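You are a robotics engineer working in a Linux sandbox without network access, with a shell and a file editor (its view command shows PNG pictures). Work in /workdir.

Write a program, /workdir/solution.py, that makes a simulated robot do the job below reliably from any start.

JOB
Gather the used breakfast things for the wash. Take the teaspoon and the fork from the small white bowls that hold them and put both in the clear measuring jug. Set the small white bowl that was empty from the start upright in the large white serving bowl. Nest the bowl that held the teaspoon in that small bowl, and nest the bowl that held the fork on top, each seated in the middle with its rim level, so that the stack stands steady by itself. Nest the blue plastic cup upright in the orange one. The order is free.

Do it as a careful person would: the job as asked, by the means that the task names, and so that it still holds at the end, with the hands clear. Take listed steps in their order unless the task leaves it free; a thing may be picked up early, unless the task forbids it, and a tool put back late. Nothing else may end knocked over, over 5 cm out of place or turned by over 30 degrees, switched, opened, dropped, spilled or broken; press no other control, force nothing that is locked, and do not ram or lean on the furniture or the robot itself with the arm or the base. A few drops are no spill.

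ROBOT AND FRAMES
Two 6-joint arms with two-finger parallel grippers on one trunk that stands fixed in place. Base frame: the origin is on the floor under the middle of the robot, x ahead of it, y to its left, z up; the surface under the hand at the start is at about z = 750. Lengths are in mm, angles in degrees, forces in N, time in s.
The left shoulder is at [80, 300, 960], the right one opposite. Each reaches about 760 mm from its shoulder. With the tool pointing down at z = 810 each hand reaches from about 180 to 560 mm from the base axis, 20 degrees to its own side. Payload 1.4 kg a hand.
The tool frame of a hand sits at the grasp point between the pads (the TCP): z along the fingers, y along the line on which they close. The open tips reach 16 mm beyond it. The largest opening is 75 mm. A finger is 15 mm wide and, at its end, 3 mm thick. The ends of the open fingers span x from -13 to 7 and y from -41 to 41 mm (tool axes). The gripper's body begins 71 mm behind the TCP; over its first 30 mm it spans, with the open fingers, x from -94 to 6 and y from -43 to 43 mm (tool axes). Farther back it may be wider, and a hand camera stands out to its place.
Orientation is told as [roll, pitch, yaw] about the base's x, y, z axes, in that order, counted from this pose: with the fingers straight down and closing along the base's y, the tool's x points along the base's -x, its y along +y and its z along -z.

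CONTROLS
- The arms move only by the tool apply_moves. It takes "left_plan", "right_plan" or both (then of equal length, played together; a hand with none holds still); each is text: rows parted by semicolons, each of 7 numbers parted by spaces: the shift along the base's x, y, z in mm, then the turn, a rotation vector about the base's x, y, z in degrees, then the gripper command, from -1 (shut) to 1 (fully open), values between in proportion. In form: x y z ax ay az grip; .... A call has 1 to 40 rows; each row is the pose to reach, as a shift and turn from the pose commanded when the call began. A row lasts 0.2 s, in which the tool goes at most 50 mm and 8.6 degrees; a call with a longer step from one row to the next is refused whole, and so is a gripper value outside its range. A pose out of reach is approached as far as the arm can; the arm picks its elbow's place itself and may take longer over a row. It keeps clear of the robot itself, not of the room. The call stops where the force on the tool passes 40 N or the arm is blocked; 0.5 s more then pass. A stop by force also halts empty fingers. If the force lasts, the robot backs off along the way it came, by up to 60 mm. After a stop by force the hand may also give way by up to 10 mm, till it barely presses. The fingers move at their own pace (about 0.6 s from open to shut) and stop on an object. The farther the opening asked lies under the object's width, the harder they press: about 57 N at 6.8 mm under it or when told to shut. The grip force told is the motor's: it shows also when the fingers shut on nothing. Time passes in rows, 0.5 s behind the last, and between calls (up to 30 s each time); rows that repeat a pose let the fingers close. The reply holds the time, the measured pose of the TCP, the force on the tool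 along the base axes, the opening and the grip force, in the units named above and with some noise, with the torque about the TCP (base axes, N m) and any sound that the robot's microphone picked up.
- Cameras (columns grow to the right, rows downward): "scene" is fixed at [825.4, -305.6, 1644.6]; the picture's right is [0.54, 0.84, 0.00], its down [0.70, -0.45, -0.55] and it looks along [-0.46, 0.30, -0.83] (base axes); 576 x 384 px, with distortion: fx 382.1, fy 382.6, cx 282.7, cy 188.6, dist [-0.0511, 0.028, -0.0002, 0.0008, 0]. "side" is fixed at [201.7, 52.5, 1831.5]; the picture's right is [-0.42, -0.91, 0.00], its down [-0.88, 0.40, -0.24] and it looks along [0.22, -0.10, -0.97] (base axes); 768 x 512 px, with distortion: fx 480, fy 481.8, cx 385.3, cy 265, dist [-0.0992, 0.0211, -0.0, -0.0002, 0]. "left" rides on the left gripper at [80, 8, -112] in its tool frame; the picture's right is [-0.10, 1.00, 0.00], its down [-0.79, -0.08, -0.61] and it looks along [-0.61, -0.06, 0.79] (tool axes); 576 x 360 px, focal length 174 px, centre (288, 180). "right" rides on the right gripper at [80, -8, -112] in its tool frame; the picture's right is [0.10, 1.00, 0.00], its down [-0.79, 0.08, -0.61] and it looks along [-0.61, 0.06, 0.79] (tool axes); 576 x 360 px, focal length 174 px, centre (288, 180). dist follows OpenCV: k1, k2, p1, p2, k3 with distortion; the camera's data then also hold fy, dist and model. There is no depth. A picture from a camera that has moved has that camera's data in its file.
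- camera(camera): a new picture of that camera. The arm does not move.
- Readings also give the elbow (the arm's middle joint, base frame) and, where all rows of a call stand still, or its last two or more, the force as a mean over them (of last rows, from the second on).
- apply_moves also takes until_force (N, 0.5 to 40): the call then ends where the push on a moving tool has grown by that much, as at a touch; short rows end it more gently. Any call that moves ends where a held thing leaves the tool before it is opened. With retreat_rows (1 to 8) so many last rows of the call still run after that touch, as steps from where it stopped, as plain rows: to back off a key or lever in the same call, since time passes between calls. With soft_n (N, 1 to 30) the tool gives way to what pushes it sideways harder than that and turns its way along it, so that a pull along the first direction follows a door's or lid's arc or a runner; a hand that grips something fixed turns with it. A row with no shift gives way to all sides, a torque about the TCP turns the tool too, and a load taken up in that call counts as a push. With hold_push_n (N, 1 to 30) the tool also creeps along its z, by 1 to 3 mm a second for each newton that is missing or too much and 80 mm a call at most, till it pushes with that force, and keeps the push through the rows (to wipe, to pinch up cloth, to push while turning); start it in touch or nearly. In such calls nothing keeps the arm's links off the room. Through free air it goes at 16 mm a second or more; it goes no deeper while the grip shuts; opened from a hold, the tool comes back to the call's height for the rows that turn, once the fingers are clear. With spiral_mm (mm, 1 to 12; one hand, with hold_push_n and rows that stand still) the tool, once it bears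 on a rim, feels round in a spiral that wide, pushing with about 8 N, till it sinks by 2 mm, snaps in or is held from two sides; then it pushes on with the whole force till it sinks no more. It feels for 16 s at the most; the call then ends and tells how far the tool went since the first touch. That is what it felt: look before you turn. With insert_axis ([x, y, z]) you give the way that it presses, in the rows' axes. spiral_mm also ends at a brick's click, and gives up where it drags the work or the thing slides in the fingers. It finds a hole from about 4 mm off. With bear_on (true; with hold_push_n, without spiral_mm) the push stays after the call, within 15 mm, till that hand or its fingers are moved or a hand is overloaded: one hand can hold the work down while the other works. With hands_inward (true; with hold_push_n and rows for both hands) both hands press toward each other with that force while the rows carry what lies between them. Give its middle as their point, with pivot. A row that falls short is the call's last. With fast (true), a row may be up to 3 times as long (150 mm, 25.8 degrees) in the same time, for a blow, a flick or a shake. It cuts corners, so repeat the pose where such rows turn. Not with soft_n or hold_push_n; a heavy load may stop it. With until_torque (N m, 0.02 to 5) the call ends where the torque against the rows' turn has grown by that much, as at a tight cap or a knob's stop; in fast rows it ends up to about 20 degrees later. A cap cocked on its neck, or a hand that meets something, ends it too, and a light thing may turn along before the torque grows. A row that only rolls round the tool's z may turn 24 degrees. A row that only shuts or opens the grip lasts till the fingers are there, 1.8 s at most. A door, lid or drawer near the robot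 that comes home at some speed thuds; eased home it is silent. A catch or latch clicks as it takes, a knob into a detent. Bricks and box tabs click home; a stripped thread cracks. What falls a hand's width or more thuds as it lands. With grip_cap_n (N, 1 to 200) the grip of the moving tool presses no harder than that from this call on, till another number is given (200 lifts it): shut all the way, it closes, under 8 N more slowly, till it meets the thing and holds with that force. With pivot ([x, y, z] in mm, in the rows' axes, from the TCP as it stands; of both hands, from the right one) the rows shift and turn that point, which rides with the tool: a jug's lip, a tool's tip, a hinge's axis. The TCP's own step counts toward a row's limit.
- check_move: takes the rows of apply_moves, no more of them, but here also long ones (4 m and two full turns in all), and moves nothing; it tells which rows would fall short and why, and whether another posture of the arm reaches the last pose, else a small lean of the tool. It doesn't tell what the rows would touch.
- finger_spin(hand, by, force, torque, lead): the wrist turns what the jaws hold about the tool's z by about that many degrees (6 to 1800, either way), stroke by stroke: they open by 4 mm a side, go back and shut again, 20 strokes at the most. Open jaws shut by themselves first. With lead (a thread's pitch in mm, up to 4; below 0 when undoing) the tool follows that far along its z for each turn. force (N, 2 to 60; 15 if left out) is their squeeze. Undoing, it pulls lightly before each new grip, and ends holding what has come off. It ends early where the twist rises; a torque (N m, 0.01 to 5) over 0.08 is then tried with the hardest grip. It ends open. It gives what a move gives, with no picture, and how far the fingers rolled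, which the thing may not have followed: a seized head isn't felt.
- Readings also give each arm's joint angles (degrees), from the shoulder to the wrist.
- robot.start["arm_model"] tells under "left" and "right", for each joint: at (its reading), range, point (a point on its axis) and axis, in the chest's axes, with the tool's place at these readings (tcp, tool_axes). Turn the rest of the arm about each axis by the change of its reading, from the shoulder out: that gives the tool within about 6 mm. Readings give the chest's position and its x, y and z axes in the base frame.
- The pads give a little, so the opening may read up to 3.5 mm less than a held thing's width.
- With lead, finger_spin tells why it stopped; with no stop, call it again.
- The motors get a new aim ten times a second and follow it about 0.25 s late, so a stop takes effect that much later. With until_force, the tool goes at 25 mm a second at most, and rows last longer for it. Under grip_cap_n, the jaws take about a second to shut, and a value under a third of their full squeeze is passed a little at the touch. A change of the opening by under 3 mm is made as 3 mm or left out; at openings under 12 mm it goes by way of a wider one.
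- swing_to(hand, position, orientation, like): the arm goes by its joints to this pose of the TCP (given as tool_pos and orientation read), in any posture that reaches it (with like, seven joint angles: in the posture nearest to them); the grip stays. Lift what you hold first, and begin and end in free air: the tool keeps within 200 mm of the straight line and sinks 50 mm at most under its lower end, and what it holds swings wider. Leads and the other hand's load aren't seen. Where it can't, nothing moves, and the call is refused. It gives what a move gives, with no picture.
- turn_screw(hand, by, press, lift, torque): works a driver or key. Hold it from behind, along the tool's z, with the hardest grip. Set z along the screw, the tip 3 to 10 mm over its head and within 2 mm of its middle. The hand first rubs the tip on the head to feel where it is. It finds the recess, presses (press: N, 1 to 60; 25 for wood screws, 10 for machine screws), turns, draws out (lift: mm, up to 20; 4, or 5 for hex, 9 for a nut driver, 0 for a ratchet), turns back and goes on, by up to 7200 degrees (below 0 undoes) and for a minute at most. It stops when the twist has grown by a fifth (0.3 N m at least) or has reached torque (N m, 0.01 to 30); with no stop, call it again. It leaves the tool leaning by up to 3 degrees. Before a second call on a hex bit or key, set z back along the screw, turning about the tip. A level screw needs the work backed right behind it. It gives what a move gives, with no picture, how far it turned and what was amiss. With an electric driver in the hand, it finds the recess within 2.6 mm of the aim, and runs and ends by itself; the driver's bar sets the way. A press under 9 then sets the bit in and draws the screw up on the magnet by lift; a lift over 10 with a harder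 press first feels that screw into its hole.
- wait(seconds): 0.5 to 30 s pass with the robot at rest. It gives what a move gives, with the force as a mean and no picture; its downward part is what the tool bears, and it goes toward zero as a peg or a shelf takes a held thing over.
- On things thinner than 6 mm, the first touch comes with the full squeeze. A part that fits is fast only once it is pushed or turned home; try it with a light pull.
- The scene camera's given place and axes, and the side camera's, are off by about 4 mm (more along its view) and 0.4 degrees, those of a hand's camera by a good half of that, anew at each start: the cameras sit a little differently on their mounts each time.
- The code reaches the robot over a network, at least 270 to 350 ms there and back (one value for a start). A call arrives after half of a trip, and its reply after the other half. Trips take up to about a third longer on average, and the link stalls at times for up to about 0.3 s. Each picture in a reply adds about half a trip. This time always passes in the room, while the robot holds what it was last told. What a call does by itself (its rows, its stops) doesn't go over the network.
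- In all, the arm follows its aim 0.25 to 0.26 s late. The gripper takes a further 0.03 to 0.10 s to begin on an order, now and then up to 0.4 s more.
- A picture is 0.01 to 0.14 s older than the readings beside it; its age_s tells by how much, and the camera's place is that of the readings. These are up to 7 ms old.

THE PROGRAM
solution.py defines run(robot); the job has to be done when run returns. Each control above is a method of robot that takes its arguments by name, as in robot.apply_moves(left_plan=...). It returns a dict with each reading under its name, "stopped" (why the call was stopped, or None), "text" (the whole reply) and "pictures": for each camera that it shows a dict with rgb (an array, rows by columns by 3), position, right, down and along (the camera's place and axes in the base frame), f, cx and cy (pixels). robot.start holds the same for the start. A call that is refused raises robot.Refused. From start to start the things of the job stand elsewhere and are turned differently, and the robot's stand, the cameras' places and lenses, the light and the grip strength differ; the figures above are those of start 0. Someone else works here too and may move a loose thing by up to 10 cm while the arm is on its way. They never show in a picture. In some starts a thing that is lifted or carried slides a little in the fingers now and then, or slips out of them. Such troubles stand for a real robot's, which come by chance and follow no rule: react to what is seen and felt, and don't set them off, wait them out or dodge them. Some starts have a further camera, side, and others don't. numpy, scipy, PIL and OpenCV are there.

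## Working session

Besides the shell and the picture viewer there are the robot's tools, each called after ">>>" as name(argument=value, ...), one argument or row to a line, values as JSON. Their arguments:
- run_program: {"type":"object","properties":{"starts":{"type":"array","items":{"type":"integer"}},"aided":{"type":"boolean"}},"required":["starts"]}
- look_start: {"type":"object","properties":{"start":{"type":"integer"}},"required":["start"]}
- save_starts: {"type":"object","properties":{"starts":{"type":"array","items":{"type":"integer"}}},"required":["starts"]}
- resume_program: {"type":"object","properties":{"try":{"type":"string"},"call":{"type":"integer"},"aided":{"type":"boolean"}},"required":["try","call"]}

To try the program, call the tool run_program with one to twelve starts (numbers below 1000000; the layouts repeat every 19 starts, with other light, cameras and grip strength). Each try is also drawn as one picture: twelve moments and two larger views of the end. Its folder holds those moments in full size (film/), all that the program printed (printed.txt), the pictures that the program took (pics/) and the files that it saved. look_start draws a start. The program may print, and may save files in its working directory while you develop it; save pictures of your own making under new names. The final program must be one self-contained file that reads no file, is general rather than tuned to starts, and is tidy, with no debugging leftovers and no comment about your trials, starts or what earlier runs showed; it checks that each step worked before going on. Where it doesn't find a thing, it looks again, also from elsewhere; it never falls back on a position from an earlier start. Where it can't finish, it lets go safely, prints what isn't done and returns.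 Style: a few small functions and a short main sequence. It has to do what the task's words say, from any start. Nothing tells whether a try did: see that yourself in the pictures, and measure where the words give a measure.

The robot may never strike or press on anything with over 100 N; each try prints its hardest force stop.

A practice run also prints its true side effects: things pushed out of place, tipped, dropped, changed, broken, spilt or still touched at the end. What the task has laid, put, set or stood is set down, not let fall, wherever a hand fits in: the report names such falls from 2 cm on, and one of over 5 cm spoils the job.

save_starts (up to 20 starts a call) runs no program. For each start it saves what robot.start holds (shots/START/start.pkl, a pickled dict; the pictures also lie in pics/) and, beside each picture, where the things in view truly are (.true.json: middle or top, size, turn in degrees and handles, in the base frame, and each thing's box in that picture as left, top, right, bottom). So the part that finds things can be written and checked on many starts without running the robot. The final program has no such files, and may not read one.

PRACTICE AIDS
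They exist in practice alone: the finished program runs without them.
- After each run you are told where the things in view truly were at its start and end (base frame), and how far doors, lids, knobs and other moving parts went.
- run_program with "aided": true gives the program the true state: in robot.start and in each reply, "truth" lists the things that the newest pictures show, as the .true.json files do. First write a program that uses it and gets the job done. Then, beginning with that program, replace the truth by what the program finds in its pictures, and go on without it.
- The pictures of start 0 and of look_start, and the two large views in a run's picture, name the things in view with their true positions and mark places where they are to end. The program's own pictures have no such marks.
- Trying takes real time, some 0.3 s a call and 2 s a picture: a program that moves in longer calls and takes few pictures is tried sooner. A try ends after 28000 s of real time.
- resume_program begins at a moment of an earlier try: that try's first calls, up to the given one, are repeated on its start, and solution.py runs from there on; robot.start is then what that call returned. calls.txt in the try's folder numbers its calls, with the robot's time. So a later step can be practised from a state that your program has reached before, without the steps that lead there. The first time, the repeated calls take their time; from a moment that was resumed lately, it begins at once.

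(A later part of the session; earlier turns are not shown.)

```bash
cd /workdir; sed -n 480,930p prog.py
```

```text
    """A picture. clear marks the pixels that the robot doesn't hide, fit counts each vessel's outline points."""

    def __init__(self, mount, picture):
        self.mount = mount
        self.given = np.array(picture["position"], float), as_axes([picture[key] for key in ("right", "down", "along")])
        self.place, self.axes = mount.correct(*self.given)
        self.focal = np.array([picture["f"], picture.get("fy", picture["f"])])
        self.middle, self.dist = np.array([picture["cx"], picture["cy"]]) - 0.5, picture.get("dist", np.zeros(5))
        self.rgb = cv2.GaussianBlur(np.asarray(picture["rgb"], np.float32), (0, 0), 0.7)
        self.clear = np.pad(np.ones(np.subtract(self.rgb.shape[:2], 4), np.float32), 2)
        self.tints, self.grains, self.fit, self.good = {}, {}, {}, True

    def project(self, points):
        x, y, z = np.moveaxis((points - self.place) @ self.axes, -1, 0)
        z = np.maximum(z, np.hypot(x, y) / 3 + 1)
        x, y = x / z, y / z
        k1, k2, p1, p2, k3 = self.dist
        r2 = np.minimum(x * x + y * y, 1.5)
        gain = 1 + r2 * (k1 + r2 * (k2 + r2 * k3))
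        bent = [x * gain + 2 * p1 * x * y + p2 * (r2 + 2 * x * x), y * gain + 2 * p2 * x * y + p1 * (r2 + 2 * y * y)]
        return np.stack(bent, -1) * self.focal + self.middle

    def colours(self, pixels, blur):
        """Logarithms of red, green and blue, so that differences don't depend on the light."""
        if blur not in self.tints:
            self.tints[blur] = cv2.GaussianBlur(np.log(self.rgb + 10), (0, 0), blur / 2.5)
        return sample(self.tints[blur], pixels)

    def along(self, pixels, directions, blur):
        """Near 1 where a clear edge runs in that direction, near -1 where one crosses it."""
        if blur not in self.grains:
            down, right = np.gradient(np.log(self.rgb + 10), axis=(0, 1))
            grain = np.stack([right ** 2 - down ** 2, 2 * right * down], -1).sum(2)
            strength = (right ** 2 + down ** 2).sum(2, keepdims=True)
            self.grains[blur] = cv2.GaussianBlur(grain / (strength + 0.01), (0, 0), blur)
        x, y = np.moveaxis(unit(directions), -1, 0)
        return (sample(self.grains[blur], pixels) * np.stack([y * y - x * x, -2 * x * y], -1)).sum(-1)

    def share(self, vessels):
        """How much of these vessels' outlines lay on edges in the last fit."""
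        on, seen = sum((self.fit.get(vessel, 0) for vessel in vessels), np.array([0.01, 0.02]))
        return on / seen

    def cover(self, points):
        """The pixels that a convex body covers."""
        image = np.zeros_like(self.clear)
        if ((points - self.place) @ self.axes[:, 2]).min() > 5:
            cv2.fillConvexPoly(image, cv2.convexHull(np.int32(self.project(points) + 0.5)), 1)
        return image


def traced(views, vessel):
    """How much of a vessel's outline lay on edges in these views."""
    on, seen = sum((view.fit.get(vessel, 0) for view in views), np.array([0.01, 0.01]))
    return on / seen


def sample(image, pixels):
    flat = np.float32(pixels).reshape(-1, pixels.shape[-2], 2)
    return cv2.remap(image, flat, None, cv2.INTER_LINEAR).reshape(pixels.shape[:-1] + image.shape[2:])


def outward(pixels):
    """Outward normals of a closed curve."""
    normals = unit((np.roll(pixels, -1, 0) - np.roll(pixels, 1, 0)) @ [[0, -1], [1, 0]])
    return normals * np.sign((normals * (pixels - pixels.mean(0))).sum())


def outline(view, vessel, count):
    """Points where the view's rays graze the vessel, and the picture's outward normals there."""
    mesh = vessel.surface()
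    hull = cv2.convexHull(np.float32(view.project(mesh)), returnPoints=False)[:, 0]
    corners = mesh[np.r_[hull, hull[0]]]
    run = np.r_[0, length(np.diff(corners, axis=0)).cumsum()]
    points = resample(corners, run, np.linspace(0, run[-1], count, endpoint=False))
    return points, outward(view.project(points))


def contrast(colour, inner, outer):
    """From 0 to 1: how well the colours on both sides of an outline suit a vessel of that colour."""
    red, green, blue = np.moveaxis(inner, -1, 0)
    paler, step = blue - outer[..., 2], length(inner - outer)
    if colour == "white":
        return ramp(np.maximum(paler, -0.7 * paler), 0.03, 0.5) * ramp(blue - red, -0.7, -0.4) * ramp(blue, 3.4, 3.9)
    if colour == "blue":
        return ramp(step, 0.1, 0.7) * ramp(blue - red, -0.2, 0.1)
    if colour == "orange":
        return ramp(step, 0.1, 0.5) * ramp(red - green, 0.4, 0.6)
    return ramp(paler, 0.02, 0.2) * ramp(blue - red, -0.1, -0.25)


def likeness(view, vessel, mask, blur, twists):
    """How much of a vessel's outline and rim matches the picture, and how much is in sight, for each twist."""
    points, normals = outline(view, vessel, 40)
    points = np.vstack([points, vessel.rim(24)])
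    pixels = view.project(points + twists[:, None, :3] + np.cross(twists[:, None, 3:], points - vessel.centre))
    border, rim = pixels[:, :40], pixels[:, 40:]
    colours = contrast(vessel.colour, *(view.colours(border + side * blur * normals, blur) for side in (-1, 1)))
    lines = [view.along(curve, np.roll(curve, 1, 1) - np.roll(curve, -1, 1), blur / 2.8) for curve in (border, rim)]
    seen = sample(mask, np.hstack([border, pixels]))
    return np.array([(np.hstack([colours, *lines]) * seen).mean(1), seen.mean(1)])


def utensil_likeness(view, utensil, mask, blur, centres, axes):
    """How much of a utensil's outline lies along edges that end with it, and how much is in sight, for each pose."""
    starts, ends = (view.project(placed(points, centres, axes)) for points in utensil.strokes)
    seen = sample(mask, (starts + ends) / 2) * ramp(length(ends - starts), 0, 4)
    along = view.along((starts + ends) / 2, ends - starts, blur)
    along = np.where(utensil.worth > 0, along, np.maximum(along, 0))
    return np.array([(along * seen) @ utensil.worth, seen @ np.maximum(utensil.worth, 0)]) / len(utensil.worth)


def edges(view, vessel, mask, reach):
    """Points of the outline and the near rim, their pixels' gain per mm, and how far off the picture's edges lie."""
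    (points, normals), rim = outline(view, vessel, 120), vessel.rim()
    near = ((view.project(points) - view.project(rim)[:, None]) * normals).sum(2).min(1) > 2 * reach + 1
    points, normals = np.vstack([points, rim[near]]), np.vstack([normals, outward(view.project(rim))[near]])
    pixels, steps = view.project(points), np.arange(-reach - 0.5, reach + 0.6, 0.5)
    gain = apply(np.stack([view.project(points + d) - pixels for d in 0.1 * np.eye(3)], 1) * 10, normals)
    probes = pixels[:, None] + steps[:, None] * normals[:, None]
    change = np.gradient(sample(view.rgb, probes), axis=1) * (sample(mask, probes) > 0.99)[..., None]
    pale = vessel.colour in ("white", "clear")
    strength = np.abs(change[..., 2]) if pale else length(change) / 1.5
    favour = np.where(pale & (change[..., 2] > 0), 0.55, 1) * (1 - 0.4 * (steps / reach) ** 2)
    best = (np.minimum(strength, 6 + strength / 10) * favour)[:, 1:-1].argmax(1) + 1
    before, peak, after = (strength[np.arange(len(best)), best + k] for k in (-1, 0, 1))
    offsets = steps[best] + np.clip(0.25 * (before - after) / np.minimum(before - 2 * peak + after, -1e-3), -0.5, 0.5)
    offsets = np.where(peak > (0.8 if vessel.colour == "clear" else 1.5), offsets, 1000)
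    seen = sample(mask, pixels[None])[0] > 0.99
    return points[seen], gain[seen], offsets[seen]


def search(score, trials, spread, blurs):
    """Keeps the best trials and breeds new ones ever closer round them. Returns the best one and its score."""
    for blur in blurs:
        scores = np.concatenate([score(trials[first:first + 1000], blur) for first in range(0, len(trials), 1000)])
        best = trials[np.argsort(-scores)[:len(trials) // 30]]
        scatter = RANDOM.normal(size=(29 * len(best), len(spread))) * spread * blur / blurs[0]
        trials = np.vstack([best, best.repeat(29, 0) + scatter])
    return best[0], scores.max()


def robust_step(rows, offsets, reach, information, pull):
    """A least-squares step that explains the offsets but for outliers; and the information that it rests on."""
    step = np.zeros(rows.shape[1])
    for _ in range(6):
        weight = 1 / (1 + ((offsets - rows @ step) / (reach / 2.5)) ** 2) ** 2 / reach ** 2
        total = rows.T @ (weight[:, None] * rows) + information
        step = np.linalg.solve(total, rows.T @ (weight * offsets) + information @ pull)
    return step, total


# What is known of the scene

class World:
    """A Kalman filter over the errors of the fixed cameras, of the arms and of the vessels' poses."""

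    def __init__(self, robot):
        pictures = robot.start["pictures"]
        self.robot = robot
        self.arms = [Arm(robot, name) for name in ("left", "right")]
        self.stands = [Stand(name, pictures[name]) for name in ("scene", "side") if name in pictures]
        self.serving = Vessel("serving bowl", "white", SERVING_BOWL)
        self.bowls = [Vessel("small bowl", "white", BOWL) for _ in range(3)]
        self.blue, self.orange = Vessel("blue cup", "blue", CUP, seat=44), Vessel("orange cup", "orange", CUP)
        self.jug, self.glass = Vessel("jug", "clear", JUG), Vessel("glass", "clear", GLASS)
        self.vessels = [self.serving, *self.bowls, self.blue, self.orange, self.jug]
        self.cutlery = [Utensil("teaspoon", TEASPOON), Utensil("fork", FORK)]
        doubts = {stand: np.diag([5, 5, 7, 0.008, 0.008, 0.008]) ** 2 for stand in self.stands}
        doubts.update({arm: arm.doubt([1, 2.5, 2.5, 2.5, 1.5, 3], 5) for arm in self.arms})
        doubts.update({vessel: np.diag(ON_TABLE ** 2) for vessel in self.vessels})
        ends = np.cumsum([len(doubt) for doubt in doubts.values()])
        self.slot = {part: slice(end - len(doubts[part]), end) for part, end in zip(doubts, ends)}
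        self.cov = block_diag(*doubts.values())

    def standing(self):
        return [vessel for vessel in self.vessels if not vessel.lost and not vessel.arm]

    def doubt(self, part):
        """That part's own block of the covariance."""
        return self.cov[self.slot[part], self.slot[part]]

    def loosen(self, part, doubt):
        self.cov[self.slot[part], self.slot[part]] += doubt

    def lay(self, thing, centre, axes, doubt, arm=None):
        thing.lay(centre, axes, arm)
        if thing in self.slot:
            self.cov[self.slot[thing]], self.cov[:, self.slot[thing]] = 0, 0
            self.loosen(thing, np.diag(doubt ** 2))

    def state(self):
        return np.concatenate([part.error for part in self.slot])

    def adopt(self, state, views):
        for part, slot in self.slot.items():
            part.error = state[slot]
        for thing in self.vessels + self.cutlery:
            thing.follow()
        for view in views:
            view.place, view.axes = view.mount.correct(*view.given)

    def motion(self, view, vessel):
        """How each part of the state shifts and turns a vessel, as seen from the view."""
        rows = np.zeros((len(self.cov), 6))
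        for part, sign in ((vessel, 1), (vessel.arm, 1), (view.mount, -1)):
            if part:
                rows[self.slot[part]] += sign * part.twists(vessel.centre)
        return rows

    def picture(self, mount):
        """A new picture, with the robot masked out."""
        view = View(mount, self.robot.camera(camera=mount.name)["pictures"][mount.name])
        for arm in self.arms:
            place, axes, pivots, _ = arm.forward(arm.q, arm.error)
            for part in hand_parts(arm.opening)[:4]:
                margin = np.sign(part - part.mean(0)) * (2 if arm is mount else 8)
                view.clear *= 1 - view.cover(placed(part + margin, place, axes))
            for link in zip(pivots[1:], pivots[2:]) if arm is not mount else []:
                view.clear *= 1 - view.cover(np.vstack([end + box(*[(-35, 35)] * 3) for end in link]))
        return view

    def masks(self, view):
        """For each vessel, the pixels where no other one hides it."""
        def remoteness(vessel):
            if vessel.arm:
                return 0
            return remoteness(vessel.inside) - 0.1 if vessel.inside else length(vessel.centre - view.place)

        free, masks = view.clear, {}
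        for vessel in sorted((vessel for vessel in self.vessels if not vessel.lost), key=remoteness):
            masks[vessel] = free
            for container in vessel.containers():
                wall = view.cover(container.surface()) - view.cover(container.surface()[:144])
                masks[vessel] = masks[vessel] * (1 - wall)
            free = free if vessel.colour == "clear" else free - masks[vessel] * view.cover(vessel.surface())
        return masks

    def unexplained(self, view, thing):
        """The pixels whose edges are not those of another known thing."""
        mask = view.clear.copy()
        for vessel in self.standing():
            if thing not in [vessel, *vessel.containers()]:
                rings = np.int32(view.project(vessel.surface()) + 0.5).reshape(-1, 72, 2)
                curves = [cv2.convexHull(rings.reshape(-1, 2)), *rings[[0, -1] if vessel.colour == "clear" else [0]]]
                cv2.polylines(mask, curves, True, 0, int(2 + 6 * view.focal[0] / length(vessel.centre - view.place)))
        for other in self.cutlery:
            if other is not thing and not other.lost:
                mask *= 1 - view.cover(placed(other.margin, other.centre, other.axes))
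        return mask

    def refine(self, views, state, prior):
        """Fits a state to the pictures' edges. Returns how many lie on the outlines, the state and its covariance."""
        information = np.linalg.inv(self.cov)
        self.adopt(state, views)
        masks = [self.masks(view) for view in views]
        for reach in (5, 3.5, 2.5, 1.5, 1.5):
            rows, offsets = [np.zeros((0, len(state)))], [np.zeros(0)]
            for view, mask in zip(views, masks):
                for vessel in mask:
                    points, gain, offset = edges(view, vessel, mask[vessel], reach)
                    rows.append(np.hstack([gain, np.cross(points - vessel.centre, gain)]) @ self.motion(view, vessel).T)
                    offsets.append(offset)
                    view.fit[vessel] = np.array([(np.abs(offset) < 0.8).sum(), len(offset)]) / 120
            step, total = robust_step(np.vstack(rows), np.concatenate(offsets), reach, information, prior - state)
            state = state + step
            self.adopt(state, views)
        return sum(fit[0] for view in views for fit in view.fit.values()), state, np.linalg.inv(total)

    def seek(self, views, part, vessels):
        """The state with one part's error changed, within its doubt, so that these vessels match the pictures best."""
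        state, slot, spread = self.state(), self.slot[part], np.linalg.cholesky(self.doubt(part)).T
        sights = [(view, vessel, mask, spread @ self.motion(view, vessel)[slot])
                  for view in views for vessel, mask in self.masks(view).items() if vessel in vessels]

        def score(trials, blur):
            matched = sum(likeness(*sight, blur, trials @ twists)[0] for *sight, twists in sights)
            return matched - 0.002 * length(trials) ** 2

        trials = 1.4 * RANDOM.normal(size=(900, len(spread)))
        state[slot] += search(score, trials, np.full(len(spread), 0.5), (9, 6, 4, 2.5))[0] @ spread
        return state

    def age(self):
        """Lets the doubts grow, the more the farther an arm has moved."""
        for arm in self.arms:
            far, arm.seen_at = min(1, np.abs(arm.q - arm.seen_at).max() / 0.7), arm.q
            self.loosen(arm, arm.doubt(np.full(6, 0.2 + 0.4 * far), 0.7 + 2 * far))
        for vessel in self.vessels:
            doubt = ANYHOW / 3 if vessel.arm else ANYHOW / 6 if vessel.inside else ON_TABLE / 7
            self.loosen(vessel, np.diag(doubt ** 2))

    def look(self, *mounts):
        """Takes pictures, and corrects the state by those that match it."""
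        views = [self.picture(mount) for mount in mounts]
        self.age()
        prior, landmarks = self.state(), [vessel for vessel in self.standing() if vessel.colour != "clear"]
        best = self.refine(views, prior, prior)
        for vessel in self.vessels:
            if vessel.arm and traced(views, vessel) < 0.65:
                self.loosen(vessel, vessel.slides().T @ vessel.slides())
        searches = [([view], view.mount, landmarks) for view in views if view.share(landmarks) < 0.8]
        searches += [(views, v, [v]) for v in self.vessels if not v.lost and self.doubt(v)[3, 3] > 3e-4]
        for arguments in searches:
            best = max(best, self.refine(views, self.seek(*arguments), prior), key=lambda result: result[0])
            self.adopt(best[1], views)
        self.refine(views, best[1], prior)
        for view in views:
            view.good = view.share(landmarks) > 0.45
        self.cov = self.refine([view for view in views if view.good], best[1], prior)[2]
        self.adopt(self.state(), views)
        return views

    def look_all_round(self):
        return self.look(*self.stands, *self.arms)

    def in_reach(self, points):
        return np.min([length(points - arm.pivots[0]) for arm in self.arms], 0) < 770

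    def shifts_with_room(self, vessel, centre):
        """The shifts from there to places on the table that are within reach and not taken by another vessel."""
        centres = centre + SHIFTS[:, :3]
        free = self.in_reach(centres)
        for other in self.standing():
            if other is not vessel and not other.inside:
                free &= length(centres[:, :2] - other.centre[:2]) > vessel.radii[-1] + other.radii[0]
        return SHIFTS[free]

    def shows(self, views, vessel):
        """Whether the pictures show a vessel on the table where it is thought to be, and nowhere near more clearly."""
        shifts = np.vstack([np.zeros(6), self.shifts_with_room(vessel, vessel.centre)])
        matched, seen = sum(likeness(view, vessel, self.masks(view)[vessel], 2.5, shifts) for view in views)
        shares = matched / (np.maximum(seen, seen[0]) + 0.01)
        trace("shows", vessel.name, shares[0], seen[0], shares.max() / shares[0])
        return seen[0] < 0.25 or shares[0] > max(0.2, shares.max() / (1.25 + 0.6 / len(views)))

    def ground(self, points):
        """The height of what lies under these points: the table or a vessel's inside."""
        near = [v for v in self.standing() if length(points[..., :2] - v.centre[:2]).min() < v.radii[1]]
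        return np.max([0 * points[..., 2] + TABLE] + [vessel.ground(points) for vessel in near], 0)

    def gaps(self, points, ignore=None):
        """How near each set of points comes to each known thing."""
        others = [t for t in [*self.cutlery, self.glass] if not t.lost and not t.arm and t is not ignore]
        gaps = [thing.distance(points).min(-1) for thing in self.standing() + others]
        return np.array(gaps or [np.full(points.shape[:-2], np.inf)])


# Searching pictures

def find_vessel(world, vessel, views, fallen=False):
    """The pose in which a vessel matches best: upright anywhere on the table, or at rest round where it fell."""
    stand_in, found = Vessel(vessel.name, vessel.colour, vessel.profile), []
    masks = [world.unexplained(view, vessel) for view in views]
    for spot, axes in product([vessel.centre], TILTS) if fallen else product(TILES, [np.eye(3)]):
        stand_in.lay(np.r_[spot[:2], TABLE + vessel.height], axes)
        if fallen:
            points = stand_in.surface(24) + SHIFTS[:, None, :3]
            shifts = SHIFTS + np.outer((world.ground(points) - points[..., 2]).max(1), np.r_[UP, 0, 0, 0])
        else:
            shifts = world.shifts_with_room(vessel, stand_in.centre)
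        if len(shifts):
            blur = 3 if fallen else 2.5
            matched, seen = sum(likeness(view, stand_in, mask, blur, shifts) for view, mask in zip(views, masks))
            shares = matched / (seen + 0.2 * len(views))
            found.append(Match(shares.max(), stand_in.centre + shifts[shares.argmax(), :3], axes))
    return max(found, key=lambda match: match.share)


def lying(world, utensil, trials):
    """Poses at rest on the table or on the vessels. A trial is x, y, heading, and a small extra height and pitch."""
    along = utensil.spine[:, 0]
    spine = resample(utensil.spine, along, np.linspace(along[0], along[-1], 60)) - utensil.middle
    middles, pitch = trials[:, :3] * [1, 1, 0], np.zeros(len(trials))
    for _ in range(4):
        points = placed(spine, middles, about(UP, trials[:, 2]) @ about(Y, pitch))
        handle, head = (world.ground(points) - points[..., 2]).reshape(-1, 2, 30).max(2).T
        pitch = pitch + np.degrees((handle - head) / np.ptp(along))
    axes = about(UP, trials[:, 2]) @ about(Y, pitch + trials[:, 4])
    return middles + np.outer((handle + head) / 2 + 1 + trials[:, 3], UP) - axes @ utensil.middle, axes


def leaning(world, utensil, trials):
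    """Poses in the jug, head down, against the wall. A trial is the tip's x and y, heading, extra height and roll."""
    tips = trials[:, :2] - world.jug.centre[:2]
    tips = np.c_[tips / np.maximum(1, length(tips) / 42)[:, None], 9 - world.jug.height + 2 * trials[:, 3]]
    heading = about(UP, trials[:, 2])
    along, across = (tips[:, None] @ heading)[:, 0, :2].T
    room = along + np.sqrt(53 ** 2 - across ** 2)
    lean = np.maximum(np.arctan2(room + 3, -tips[:, 2]), np.arcsin(room / np.ptp(utensil.spine[:, 0])))
    axes = heading @ about(Y, 90 - np.degrees(lean)) @ about(X, 36 * trials[:, 4])
    return world.jug.centre + tips - axes @ (utensil.spine[-1] * [1, 1, 0.3]), axes


def dangling(world, utensil, trials):
    """Poses between the pads. A trial is the slide along and across the handle, the swing, a shift aside and a roll."""
    place, axes = utensil.arm.pose()
    swing, slide = about(axes[:, 1], trials[:, 2]), apply(utensil.axes, trials[:, [0, 3, 1]] * [0.5, 0.4, 0.3])
    return place + apply(swing, utensil.centre - place + slide), swing @ utensil.axes @ about(X, 4 * trials[:, 4])


def find_utensil(world, utensil, views, poses, near, spread, count=1800, ruled_out=()):
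    """The pose in which a utensil matches best, of those whose trials begin with about these three numbers."""
    masks = [world.unexplained(view, utensil) for view in views]

    def score(trials, blur):
        pose = poses(world, utensil, trials)
        matched, seen = sum(utensil_likeness(view, utensil, mask, blur, *pose) for view, mask in zip(views, masks))
        spine = placed(utensil.spine[::2], *pose)
        against = sum(ramp(sample(pixels, view.project(spine)).mean(1), 0.3, 1) for view, pixels in ruled_out)
        strayed = length(trials[:, :3] - near) * (not utensil.lost)
        unlikely = 0.2 * against + 0.0007 * length(trials[:, 3:]) ** 2 + 0.002 * strayed
        return matched / (seen + 0.15 * len(views)) - unlikely

    scatter = RANDOM.uniform(-1, 1, (count, 5)) * np.r_[spread, 0, 0] * RANDOM.choice([0.2, 1, 1], (count, 1))
    best, share = search(score, np.r_[near, 0, 0] + scatter, [4, 4, 3, 2, 2], (3, 2.5, 2, 1.5, 1, 0.7, 0.7))
    return Match(share, *(part[0] for part in poses(world, utensil, best[None])))


def find_either_face(world, utensil, views, *where):
    """Like find_utensil, for a utensil that lies with either face up."""
    match = find_utensil(world, utensil, views, lying, *where)
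    utensil.turn_over()
    turned_over = find_utensil(world, utensil, views, lying, *where)
    trace("faces", utensil.name, *match[:2], *turned_over[:2])
    if turned_over.share > match.share + 0.02:
        return turned_over
    utensil.turn_over()
    return match


def rule_out(world, view):
    """The pixels that show no fallen utensil: coloured ones, and those that a fixed camera saw like this before."""
    red, _, blue = np.moveaxis(np.log(view.rgb + 10), -1, 0)
    pixels = ramp(red - blue, 0.4, 0.7)
    if view.mount in world.stands:
        same = length(cv2.GaussianBlur(np.log((view.rgb + 50) / (view.mount.first_rgb + 50)), (0, 0), 1)) < 0.08
        no_vessel = np.prod([1 - view.cover(vessel.surface()) for vessel in world.standing()], 0)
        pixels = np.maximum(pixels, same) * no_vessel
    return view, cv2.erode(np.float32(pixels * view.clear), np.ones((3, 3)))


# Moving

def travel(world, arm, place, axes):
    """Goes to a pose by the way that keeps the hand and its load clear of the things."""
    start, start_axes = arm.pose()
    points = hand_skin(arm.opening)
    if arm.load:
        points = np.vstack([points, (arm.load.surface(12) - start) @ start_axes])
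    share = np.linspace(0, 1, 25)[1:, None]
```

```bash
cd /workdir; sed -n 930,1364p prog.py
```

```text
    share = np.linspace(0, 1, 25)[1:, None]
    from_ends = np.minimum(share, 1 - share)
    seeds = arm.q + share * (arm.solve(place, axes, arm.error, arm.zero)[0] - arm.q)
    detours = box([0, -50, -100, -160], [0], [0, 40, 80, 130])
    paths = start + share * (place - start) + np.minimum(1, 4 * from_ends) * detours[:, None]
    postures, miss = arm.solve(paths, arm.forward(seeds, arm.error)[1], arm.error, seeds)
    swept = placed(points, *arm.forward(postures[:, 1:-2], arm.error)[:2])
    gap = np.minimum(world.gaps(swept).min(0), swept[..., 2].min(-1) - TABLE - 70)
    wanted = 15 + 30 * np.minimum(1, 5 * from_ends[1:-2, 0])
    cost = np.maximum(wanted - gap, 0).max(1) + miss.max(1) + length(detours) / 25
    trace("travel", detours[cost.argmin()], gap[cost.argmin()].min(), miss[cost.argmin()].max())
    arm.aim = arm.q + arm.lag + arm.sag()
    arm.follow(postures[cost.argmin()])


def park(world, but=None):
    """Takes the hands up and aside, from where their cameras overlook the table."""
    for arm in world.arms:
        side = np.sign(arm.pivots[0, 1])
        place = np.array([280, 350 * side, 1060])
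        if arm is not but and length(arm.pose()[0] - place) > 40:
            travel(world, arm, place, about(UP, -25 * side) @ about(Y, -28) @ TOOL_DOWN)
    return True


def look_closely(world, point, swing=0):
    """A picture of that place from the nearer hand: as near and as steep as it gets while it stays above all things."""
    arm = min((arm for arm in world.arms if not arm.load), key=lambda arm: length(point - arm.pivots[0]))
    tilt, distance = grid(np.arange(5, 61, 5), np.arange(220, 421, 20))
    axes = about(UP, bearing(point - arm.pivots[0]) + swing) @ about(Y, -tilt) @ TOOL_DOWN
    places = np.r_[point[:2], TABLE + 60] + apply(axes, np.outer(distance, [0.21, 0, -0.98]) - HAND_CAMERA)
    too_low = np.maximum(ABOVE_ALL - placed(hand_skin(arm.opening), places, axes)[..., 2].min(1), 0)
    best = (distance / 8 + tilt / 3 + too_low + 2 * np.maximum(8 - arm.slack(places, axes), 0)).argmin()
    trace("closely", tilt[best], distance[best])
    park(world, but=arm)
    travel(world, arm, places[best], axes[best])
    return world.look(arm)[0]


def look_twice(world, point):
    return [look_closely(world, point, swing) for swing in (-20, 20)]


# Finding

def locate_vessel(world, vessel, views):
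    """Finds a vessel on the table. A place counts if it still matches best after a further look at it."""
    for spot in LOOKOUTS:
        share, centre, axes = find_vessel(world, vessel, views)
        trace("found", vessel.name, share, centre, vessel.centre)
        if share < LEAST_SHARE[vessel.colour]:
            vessel.lost = True
        elif not vessel.lost and length(centre - vessel.centre) < 15:
            return
        else:
            for inner in world.vessels + world.cutlery:
                if vessel in inner.containers():
                    world.lay(inner, inner.centre + centre - vessel.centre, inner.axes, ANYHOW)
            world.lay(vessel, centre, axes, ON_TABLE)
        views = [*views, look_closely(world, spot if vessel.lost else centre)]
    vessel.lost = True


def locate_fallen(world, vessel, views):
    """Looks whether a vessel that has fallen lies in or against another one."""
    share, centre, axes = find_vessel(world, vessel, views + look_twice(world, vessel.centre), fallen=True)
    below = [other for other in world.standing() if other.covers(centre - vessel.height * axes[:, 2])]
    trace("fallen", share, centre, axes[:, 2], [v.name for v in below])
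    if share > LEAST_SHARE[vessel.colour] - 0.1 and (below or axes[2, 2] < 0.95):
        vessel.inside = max(below, key=lambda other: len(other.containers()), default=None)
        for _ in range(3):
            world.lay(vessel, centre, axes, 2 * ANYHOW)
            share, centre, axes = traced(world.look_all_round(), vessel), vessel.centre, vessel.axes
            trace("fallen", share, centre, axes[:, 2])
            if share > 0.6:
                return
        vessel.lose()


def locate_in_jug(world, utensil):
    jug, views = world.jug, []
    for swings in ((-20, 20), (45, 0, -45)):
        views += [look_closely(world, jug.centre, swing) for swing in swings]
        share, centre, axes = find_utensil(world, utensil, views, leaning, [*jug.centre[:2], 0], [42, 42, 180], 6000)
        trace("in jug", utensil.name, share, centre)
        if share > 0.19:
            utensil.lay(centre, axes)
            utensil.inside = jug
            return


def locate_utensil(world, utensil, views):
    """Looks for a utensil in the jug if it was last over it, then on the table and in the bowls, ever farther off."""
    last, overview = utensil.midpoint(), [view for view in views if view.mount in world.stands]
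    if length((last - world.jug.centre)[:2]) < 80:
        locate_in_jug(world, utensil)
    for spot in [last, *sorted(TILES, key=lambda tile: length((tile - last)[:2]))[:4]]:
        if not utensil.lost:
            return
        for spread, count in (([140, 140, 180], 18000), ([30, 30, 180], 4000)):
            close = look_twice(world, spot)
            ruled_out = [rule_out(world, view) for view in overview + close]
            share, centre, axes = find_either_face(world, utensil, close, [*spot[:2], 0], spread, count, ruled_out)
            spot = centre + axes @ utensil.middle
        if share > 0.3 and world.in_reach(centre):
            utensil.lay(centre, axes)
            utensil.inside = next((bowl for bowl in world.bowls if bowl.covers(spot)), None)


def track_utensil(world, utensil, views):
    """Follows a utensil that lies near where it is thought to be. It is lost if the last view doesn't show it there."""
    near, view = [*utensil.midpoint()[:2], bearing(utensil.axes[:, 0])], views[-1]
    _, centre, axes = find_utensil(world, utensil, views, lying, near, [30, 30, 25])
    matched, seen = utensil_likeness(view, utensil, world.unexplained(view, utensil), 0.7, centre[None], axes[None])
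    trace("track", utensil.name, _, matched[0] / (seen[0] + 0.15), centre, centre - utensil.centre, np.degrees(np.arcsin(axes[2, 0])))
    utensil.lost = matched[0] / (seen[0] + 0.15) < 0.22
    if not utensil.lost:
        utensil.lay(centre, axes)


def track_swing(world, utensil, views):
    """Notes it when a held utensil has clearly swung between the pads. The holding hand's picture counts threefold."""
    views = views + 2 * [view for view in views if view.mount is utensil.arm]
    share, centre, axes = find_utensil(world, utensil, views, dangling, [0, 0, 0], [15, 15, 50])
    swing = np.degrees(length(axes[:, 0] - utensil.axes[:, 0]))
    trace("swing", utensil.name, share, swing)
    if share > LEAST_SHARE["steel"] and swing > 11:
        utensil.lay(centre, axes, utensil.arm)


def locate_landmarks(world):
    """Finds the white bowls, by which the cameras are aligned: first in fixed pictures, with the arms in two places."""
    views = [world.picture(stand) for stand in world.stands]
    park(world)
    views += [world.picture(stand) for stand in world.stands]
    for view in views:
        view.mount.first_rgb = view.rgb
    for bowl in [world.serving, *world.bowls]:
        match = find_vessel(world, bowl, views)
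        world.lay(bowl, match.centre, match.axes, ON_TABLE)
    views = world.look_all_round()
    for bowl in [*world.bowls, world.serving]:
        locate_vessel(world, bowl, views)


def review(world):
    """Looks over the whole table and finds every vessel that is not where it was."""
    if not world.standing():
        locate_landmarks(world)
    park(world)
    views = world.look_all_round()
    for vessel in world.vessels:
        if not vessel.arm and not vessel.inside and (vessel.lost or not world.shows(views, vessel)):
            vessel.lost = True
            if vessel.fell:
                locate_fallen(world, vessel, views)
            if vessel.lost:
                locate_vessel(world, vessel, views)
    return views


def sort_bowls(world):
    """Looks into the small bowls, and orders them: the empty one, the teaspoon's, the fork's."""
    found = {}
    for bowl in sorted(world.bowls, key=lambda bowl: -bowl.centre[1]):
        views, near = look_twice(world, bowl.centre), [*bowl.centre[:2], 0]
        bowl.lost = bowl.lost or not all(world.shows([view], bowl) for view in views)
        if bowl.lost:
            raise Trouble("a small bowl is not where it was")
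        for utensil in world.cutlery:
            found[utensil, bowl] = find_utensil(world, utensil, views, lying, near, [15, 15, 180], 3000)
            trace("cutlery", utensil.name, *found[utensil, bowl][:2])
    world.bowls = max(permutations(world.bowls),
                      key=lambda bowls: sum(found[pair].share for pair in zip(world.cutlery, bowls[1:])))
    for utensil, bowl in zip(world.cutlery, world.bowls[1:]):
        share, centre, axes = found[utensil, bowl]
        utensil.lay(centre, axes)
        utensil.inside, utensil.lost = bowl, share < LEAST_SHARE["steel"]
    for bowl, name, seat in zip(world.bowls, ("empty bowl", "teaspoon's bowl", "fork's bowl"), (-24, 25, 25)):
        bowl.name, bowl.seat = name, seat


def survey(world):
    """Finds the things of the job, and a glass that may stand in the way."""
    share, centre, axes = find_vessel(world, world.glass, review(world))
    trace("glass", share, centre)
    world.glass.lay(centre, axes)
    world.glass.lost = share < LEAST_SHARE["clear"]
    sort_bowls(world)
    return True


# Choosing grips

def tool_pose(hold, centre, axes):
    return centre + apply(axes, hold[0]), axes @ hold[1]


def way_out(axes):
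    """The way between the pads that leads up."""
    return unit(UP - axes[..., 2, 1, None] * axes[..., 1])


def rate(world, arm, thing, places, axes, ways, opening):
    """How easily and how freely the hand gets to these poses along these ways."""
    slack = np.minimum(arm.slack(places, axes), arm.slack(places + ways, axes))
    score, near = np.minimum(slack, 16) + 2 * np.minimum(slack - 3, 0) - 300, slack > -12
    points = placed(hand_skin(opening), places[near], axes[near])
    points = np.concatenate([points + rise * unit(ways[near])[:, None] for rise in (0, 35)], 1)
    gaps = world.gaps(points, thing)
    crowding = (np.maximum(16 - gaps, 0) + 1.5 * np.maximum(4.5 - gaps, 0) ** 3).sum(0)
    clutter = TABLE + 80 * ramp(length(points[..., :2] - places[near][:, None, :2]), 50, 130)
    in_clutter = np.interp((points[..., 2] - clutter).min(1), [-80, -6, 30], [110, 12, 0])
    in_table = np.maximum(TABLE - 12 - points[..., 2].min(1), 0)
    score[near] += 300 - crowding - in_clutter - 20 * in_table
    return score


def rate_seats(world, arm, thing, target, hold):
    """How well a thing, held like that, goes to each of its seats in the target."""
    offsets, seat_axes, ways, awkward = thing.seats(target, arm)
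    places, axes = tool_pose(hold, target.centre + offsets, seat_axes)
    for other in world.cutlery:
        if other.inside is target and other is not thing and isinstance(thing, Utensil):
            centres = target.centre + offsets + np.multiply.outer([0, 0.2, 0.4, 0.6], ways)
            gaps = other.distance(placed(thing.spine, centres, seat_axes)).min((0, 2))
            awkward = awkward + 2 * np.maximum(12 - gaps, 0)
    return rate(world, arm, thing, places, axes, ways, thing.open_to_leave) - awkward


def choose_grip(world, thing, target):
    """The arm, the hold and the side that do best both for taking a thing and for leaving it in the target."""
    (sides, side_awkward), options = thing.sides(), []
    for *hold, awkward in zip(*thing.grips()):
        places, axes = tool_pose(hold, thing.centre, thing.axes @ sides)
        for arm in world.arms:
            scores = rate(world, arm, thing, places, axes, 80 * way_out(axes), thing.open_to_take) - side_awkward
            options.append((scores.max() - awkward, arm, hold, sides[scores.argmax()]))
    best_score, best = -260, None
    for score, arm, hold, side in sorted(options, key=lambda option: -option[0]):
        if score > max(-120, best_score - 20):
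            score += rate_seats(world, arm, thing, target, hold).max()
            if score > best_score:
                best_score, best = score, (arm, hold, side)
    if not best:
        raise Trouble(f"the {thing.name} is out of reach")
    trace("grip", best[0].name, best_score, best[1][0], np.degrees(np.arcsin(best[1][1][0, 2])))
    return best


# Taking and putting

def approach(world, arm, thing, hold, side):
    """Brings the open fingers round a thing by stages, following it with the hand's camera."""
    planned, axes = tool_pose(hold, thing.centre, thing.axes @ side)
    vessel = thing if isinstance(thing, Vessel) else thing.inside
    arm.grip, way, views = thing.open_to_take, way_out(axes), []
    travel(world, arm, planned + 80 * way, axes)
    for gap in (45, 18, 0, 0, 0):
        views += world.look(arm)
        if isinstance(thing, Utensil) and views[-1].good:
            track_utensil(world, thing, [view for view in views if view.good] + views[-1:])
        place, axes = tool_pose(hold, thing.centre, thing.axes @ side)
        if thing.lost or length(place - planned) > 25 or vessel and not world.shows(views[-1:], vessel):
            raise Trouble(f"the {thing.name} is not where it was")
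        if isinstance(thing, Utensil):
            tips = place + 16 * axes[:, 2]
            place[2] += max(0, world.ground(tips) - 3 - tips[2])
        if length(arm.pose()[0] - place) < 3.5:
            break
        arm.line(place + gap * way, axes)
        trace("to", gap, arm.pose()[0] - place - gap * way)
        if length(arm.pose()[0] - place - gap * way) > 14:
            raise Trouble(f"the hand does not get to the {thing.name}")
    trace("at", arm.pose()[0] - place)


def lift(world, arm, thing, hold):
    """Shuts the fingers and lifts the thing. A vessel that slides in them is set down again."""
    arm.jaws(0)
    place, axes = arm.pose()
    world.lay(thing, place - axes @ hold[1].T @ hold[0], axes @ hold[1].T, ANYHOW, arm)
    thing.inside, thing.taken_from, thing.home = None, thing.inside, (thing.centre, thing.axes)
    arm.shift(45 * UP)
    if isinstance(thing, Vessel):
        share = traced(world.look(arm, *world.stands), thing)
        slid, swung = (thing.hold()[0] - hold[0])[2], np.degrees(length(thing.axes[:, 2] - thing.home[1][:, 2]))
        trace("lifted", share, thing.hold()[0] - hold[0], swung)
        if share < 0.4 or slid > 8 or swung > 13:
            put_back(world, thing)
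            raise Trouble(f"the {thing.name} slid in the fingers")
    arm.shift(40 * UP)


def take(world, thing, target):
    arm, hold, side = choose_grip(world, thing, target)
    park(world, but=arm)
    approach(world, arm, thing, hold, side)
    lift(world, arm, thing, hold)


def lower(world, thing, goal, top):
    """Takes a held thing down by stages, looking and correcting at each. Tells whether it got low enough to let go."""
    arm = thing.arm
    for gap in thing.stages(top):
        for _ in range(3):
            arm.line(*goal(gap), pace=0.35)
            share = traced(world.look(arm, *world.stands), thing)
            miss = arm.pose()[0] - goal(gap)[0]
            trace("off", gap, miss, np.degrees(thing.axes[:2, 2]), share)
            if gap < 5 and gap + miss[2] < thing.highest_release - 3:
                break
            if gap > 5 and length(miss[:2]) < thing.leeway + gap / 25 and miss[2] < 14 and share > 0.4:
                break
        if miss[2] > 14 or share < 0.4:
            break
    return gap + miss[2] < thing.highest_release


def put(world, thing, target):
    """Carries a held thing over the target, makes sure that this still stands there, and sets the thing in."""
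    arm = thing.arm
    offsets, seat_axes, ways, _ = thing.seats(target, arm)
    scores = rate_seats(world, arm, thing, target, thing.hold()) - 2 * length(turn_between(thing.axes, seat_axes))
    offset, axes, way = (options[scores.argmax()] for options in (offsets, seat_axes, ways))
    trace("seat", scores.argmax(), scores.max())
    if scores.max() < -280:
        put_back(world, thing)
        raise Trouble(f"the {target.name} is out of reach")

    def goal(gap):
        return tool_pose(thing.hold(), target.centre + offset + gap * way / way[2], axes)

    park(world, but=arm)
    travel(world, arm, *goal(way[2]))
    views = world.look_all_round()
    if not world.shows(views, [target, *target.containers()][-1]):
        raise Trouble(f"the {target.name} is not where it was")
    if isinstance(thing, Utensil):
        track_swing(world, thing, views)
    thing.inside = target
    if not lower(world, thing, goal, way[2]):
        raise Trouble(f"the {thing.name} does not go down into the {target.name}")
    let_go(world, thing)
    if isinstance(thing, Vessel):
        world.look(arm, *world.stands)
        trace("end", thing.centre - target.centre, np.degrees(thing.axes[:2, 2]))


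def put_back(world, thing):
    """Sets a thing that is still held down where it was taken."""
    if thing.arm:
        place, axes = tool_pose(thing.hold(), *thing.home)
        if length(thing.arm.pose()[0] - place) > 60:
            travel(world, thing.arm, place + 80 * UP, axes)
        for gap in (15, 0):
            thing.arm.line(place + gap * UP, axes, pace=0.35)
        thing.inside = thing.taken_from
        let_go(world, thing)
    return True


def let_go(world, thing):
    """Opens the fingers and draws them out. A utensil tips over then, so it has to be found anew."""
    arm = thing.arm
    arm.unload()
    world.lay(thing, thing.centre, thing.axes, ANYHOW)
    thing.lost, thing.fell = isinstance(thing, Utensil), False
    arm.jaws(thing.open_to_leave)
    arm.shift(35 * way_out(arm.pose()[1]))
    arm.shift(55 * UP)


def back_off(world):
    """Lifts the hands, and what they hold, clear of all things."""
    for arm in world.arms:
        place, axes = arm.pose()
        if arm.load:
            arm.load.inside, lowest, way = None, arm.load.surface()[:, 2].min(), UP
        else:
            arm.grip, lowest, way = max(arm.grip, 20), place[2] - 20, way_out(axes)
        if lowest < TABLE + 160:
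            with suppress(Trouble, world.robot.Refused):
                arm.shift(35 * way)
                arm.shift((TABLE + 140 - lowest) * UP)


# The job

def bring(world, thing, target):
    """Tells whether a thing is seen to be well in place in the target, and takes it there if it is not."""
    views = review(world)
    if thing.lost and isinstance(thing, Utensil):
        locate_utensil(world, thing, views)
    for part in (thing, target):
        if part.lost:
            raise Trouble(f"the {part.name} is not to be seen")
    trace("state", thing.name, thing.centre - target.centre, np.degrees(thing.axes[:2, 2]))
    if thing.seated(target):
        return True
    if not thing.arm:
        take(world, thing, target)
    put(world, thing, target)
    return False


def persist(world, step, *things):
    """Repeats a step till it reports success. After a trouble the hands back off first."""
    for _ in range(6):
        try:
            if step(world, *things):
                return True
        except (Trouble, world.robot.Refused) as trouble:
            trace("TROUBLE", trouble)
            back_off(world)
    return False


def run(robot):
    world = World(robot)
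    if not persist(world, survey):
        print("Nothing is done: the small bowls were not found.")
        return
    (teaspoon, fork), (empty, second, third) = world.cutlery, world.bowls
    todo = {fork: world.jug, teaspoon: world.jug, empty: world.serving, second: empty, third: second,
            world.blue: world.orange}
    for thing, target in 2 * list(todo.items()):
        if thing in todo and target not in todo and thing not in (fork.inside, teaspoon.inside):
            trace("STEP", thing.name)
            if persist(world, bring, thing, target):
                del todo[thing]
            persist(world, put_back, thing)
    persist(world, park)
    for thing, target in todo.items():
        print(f"Not done: the {thing.name} into the {target.name}.")
```

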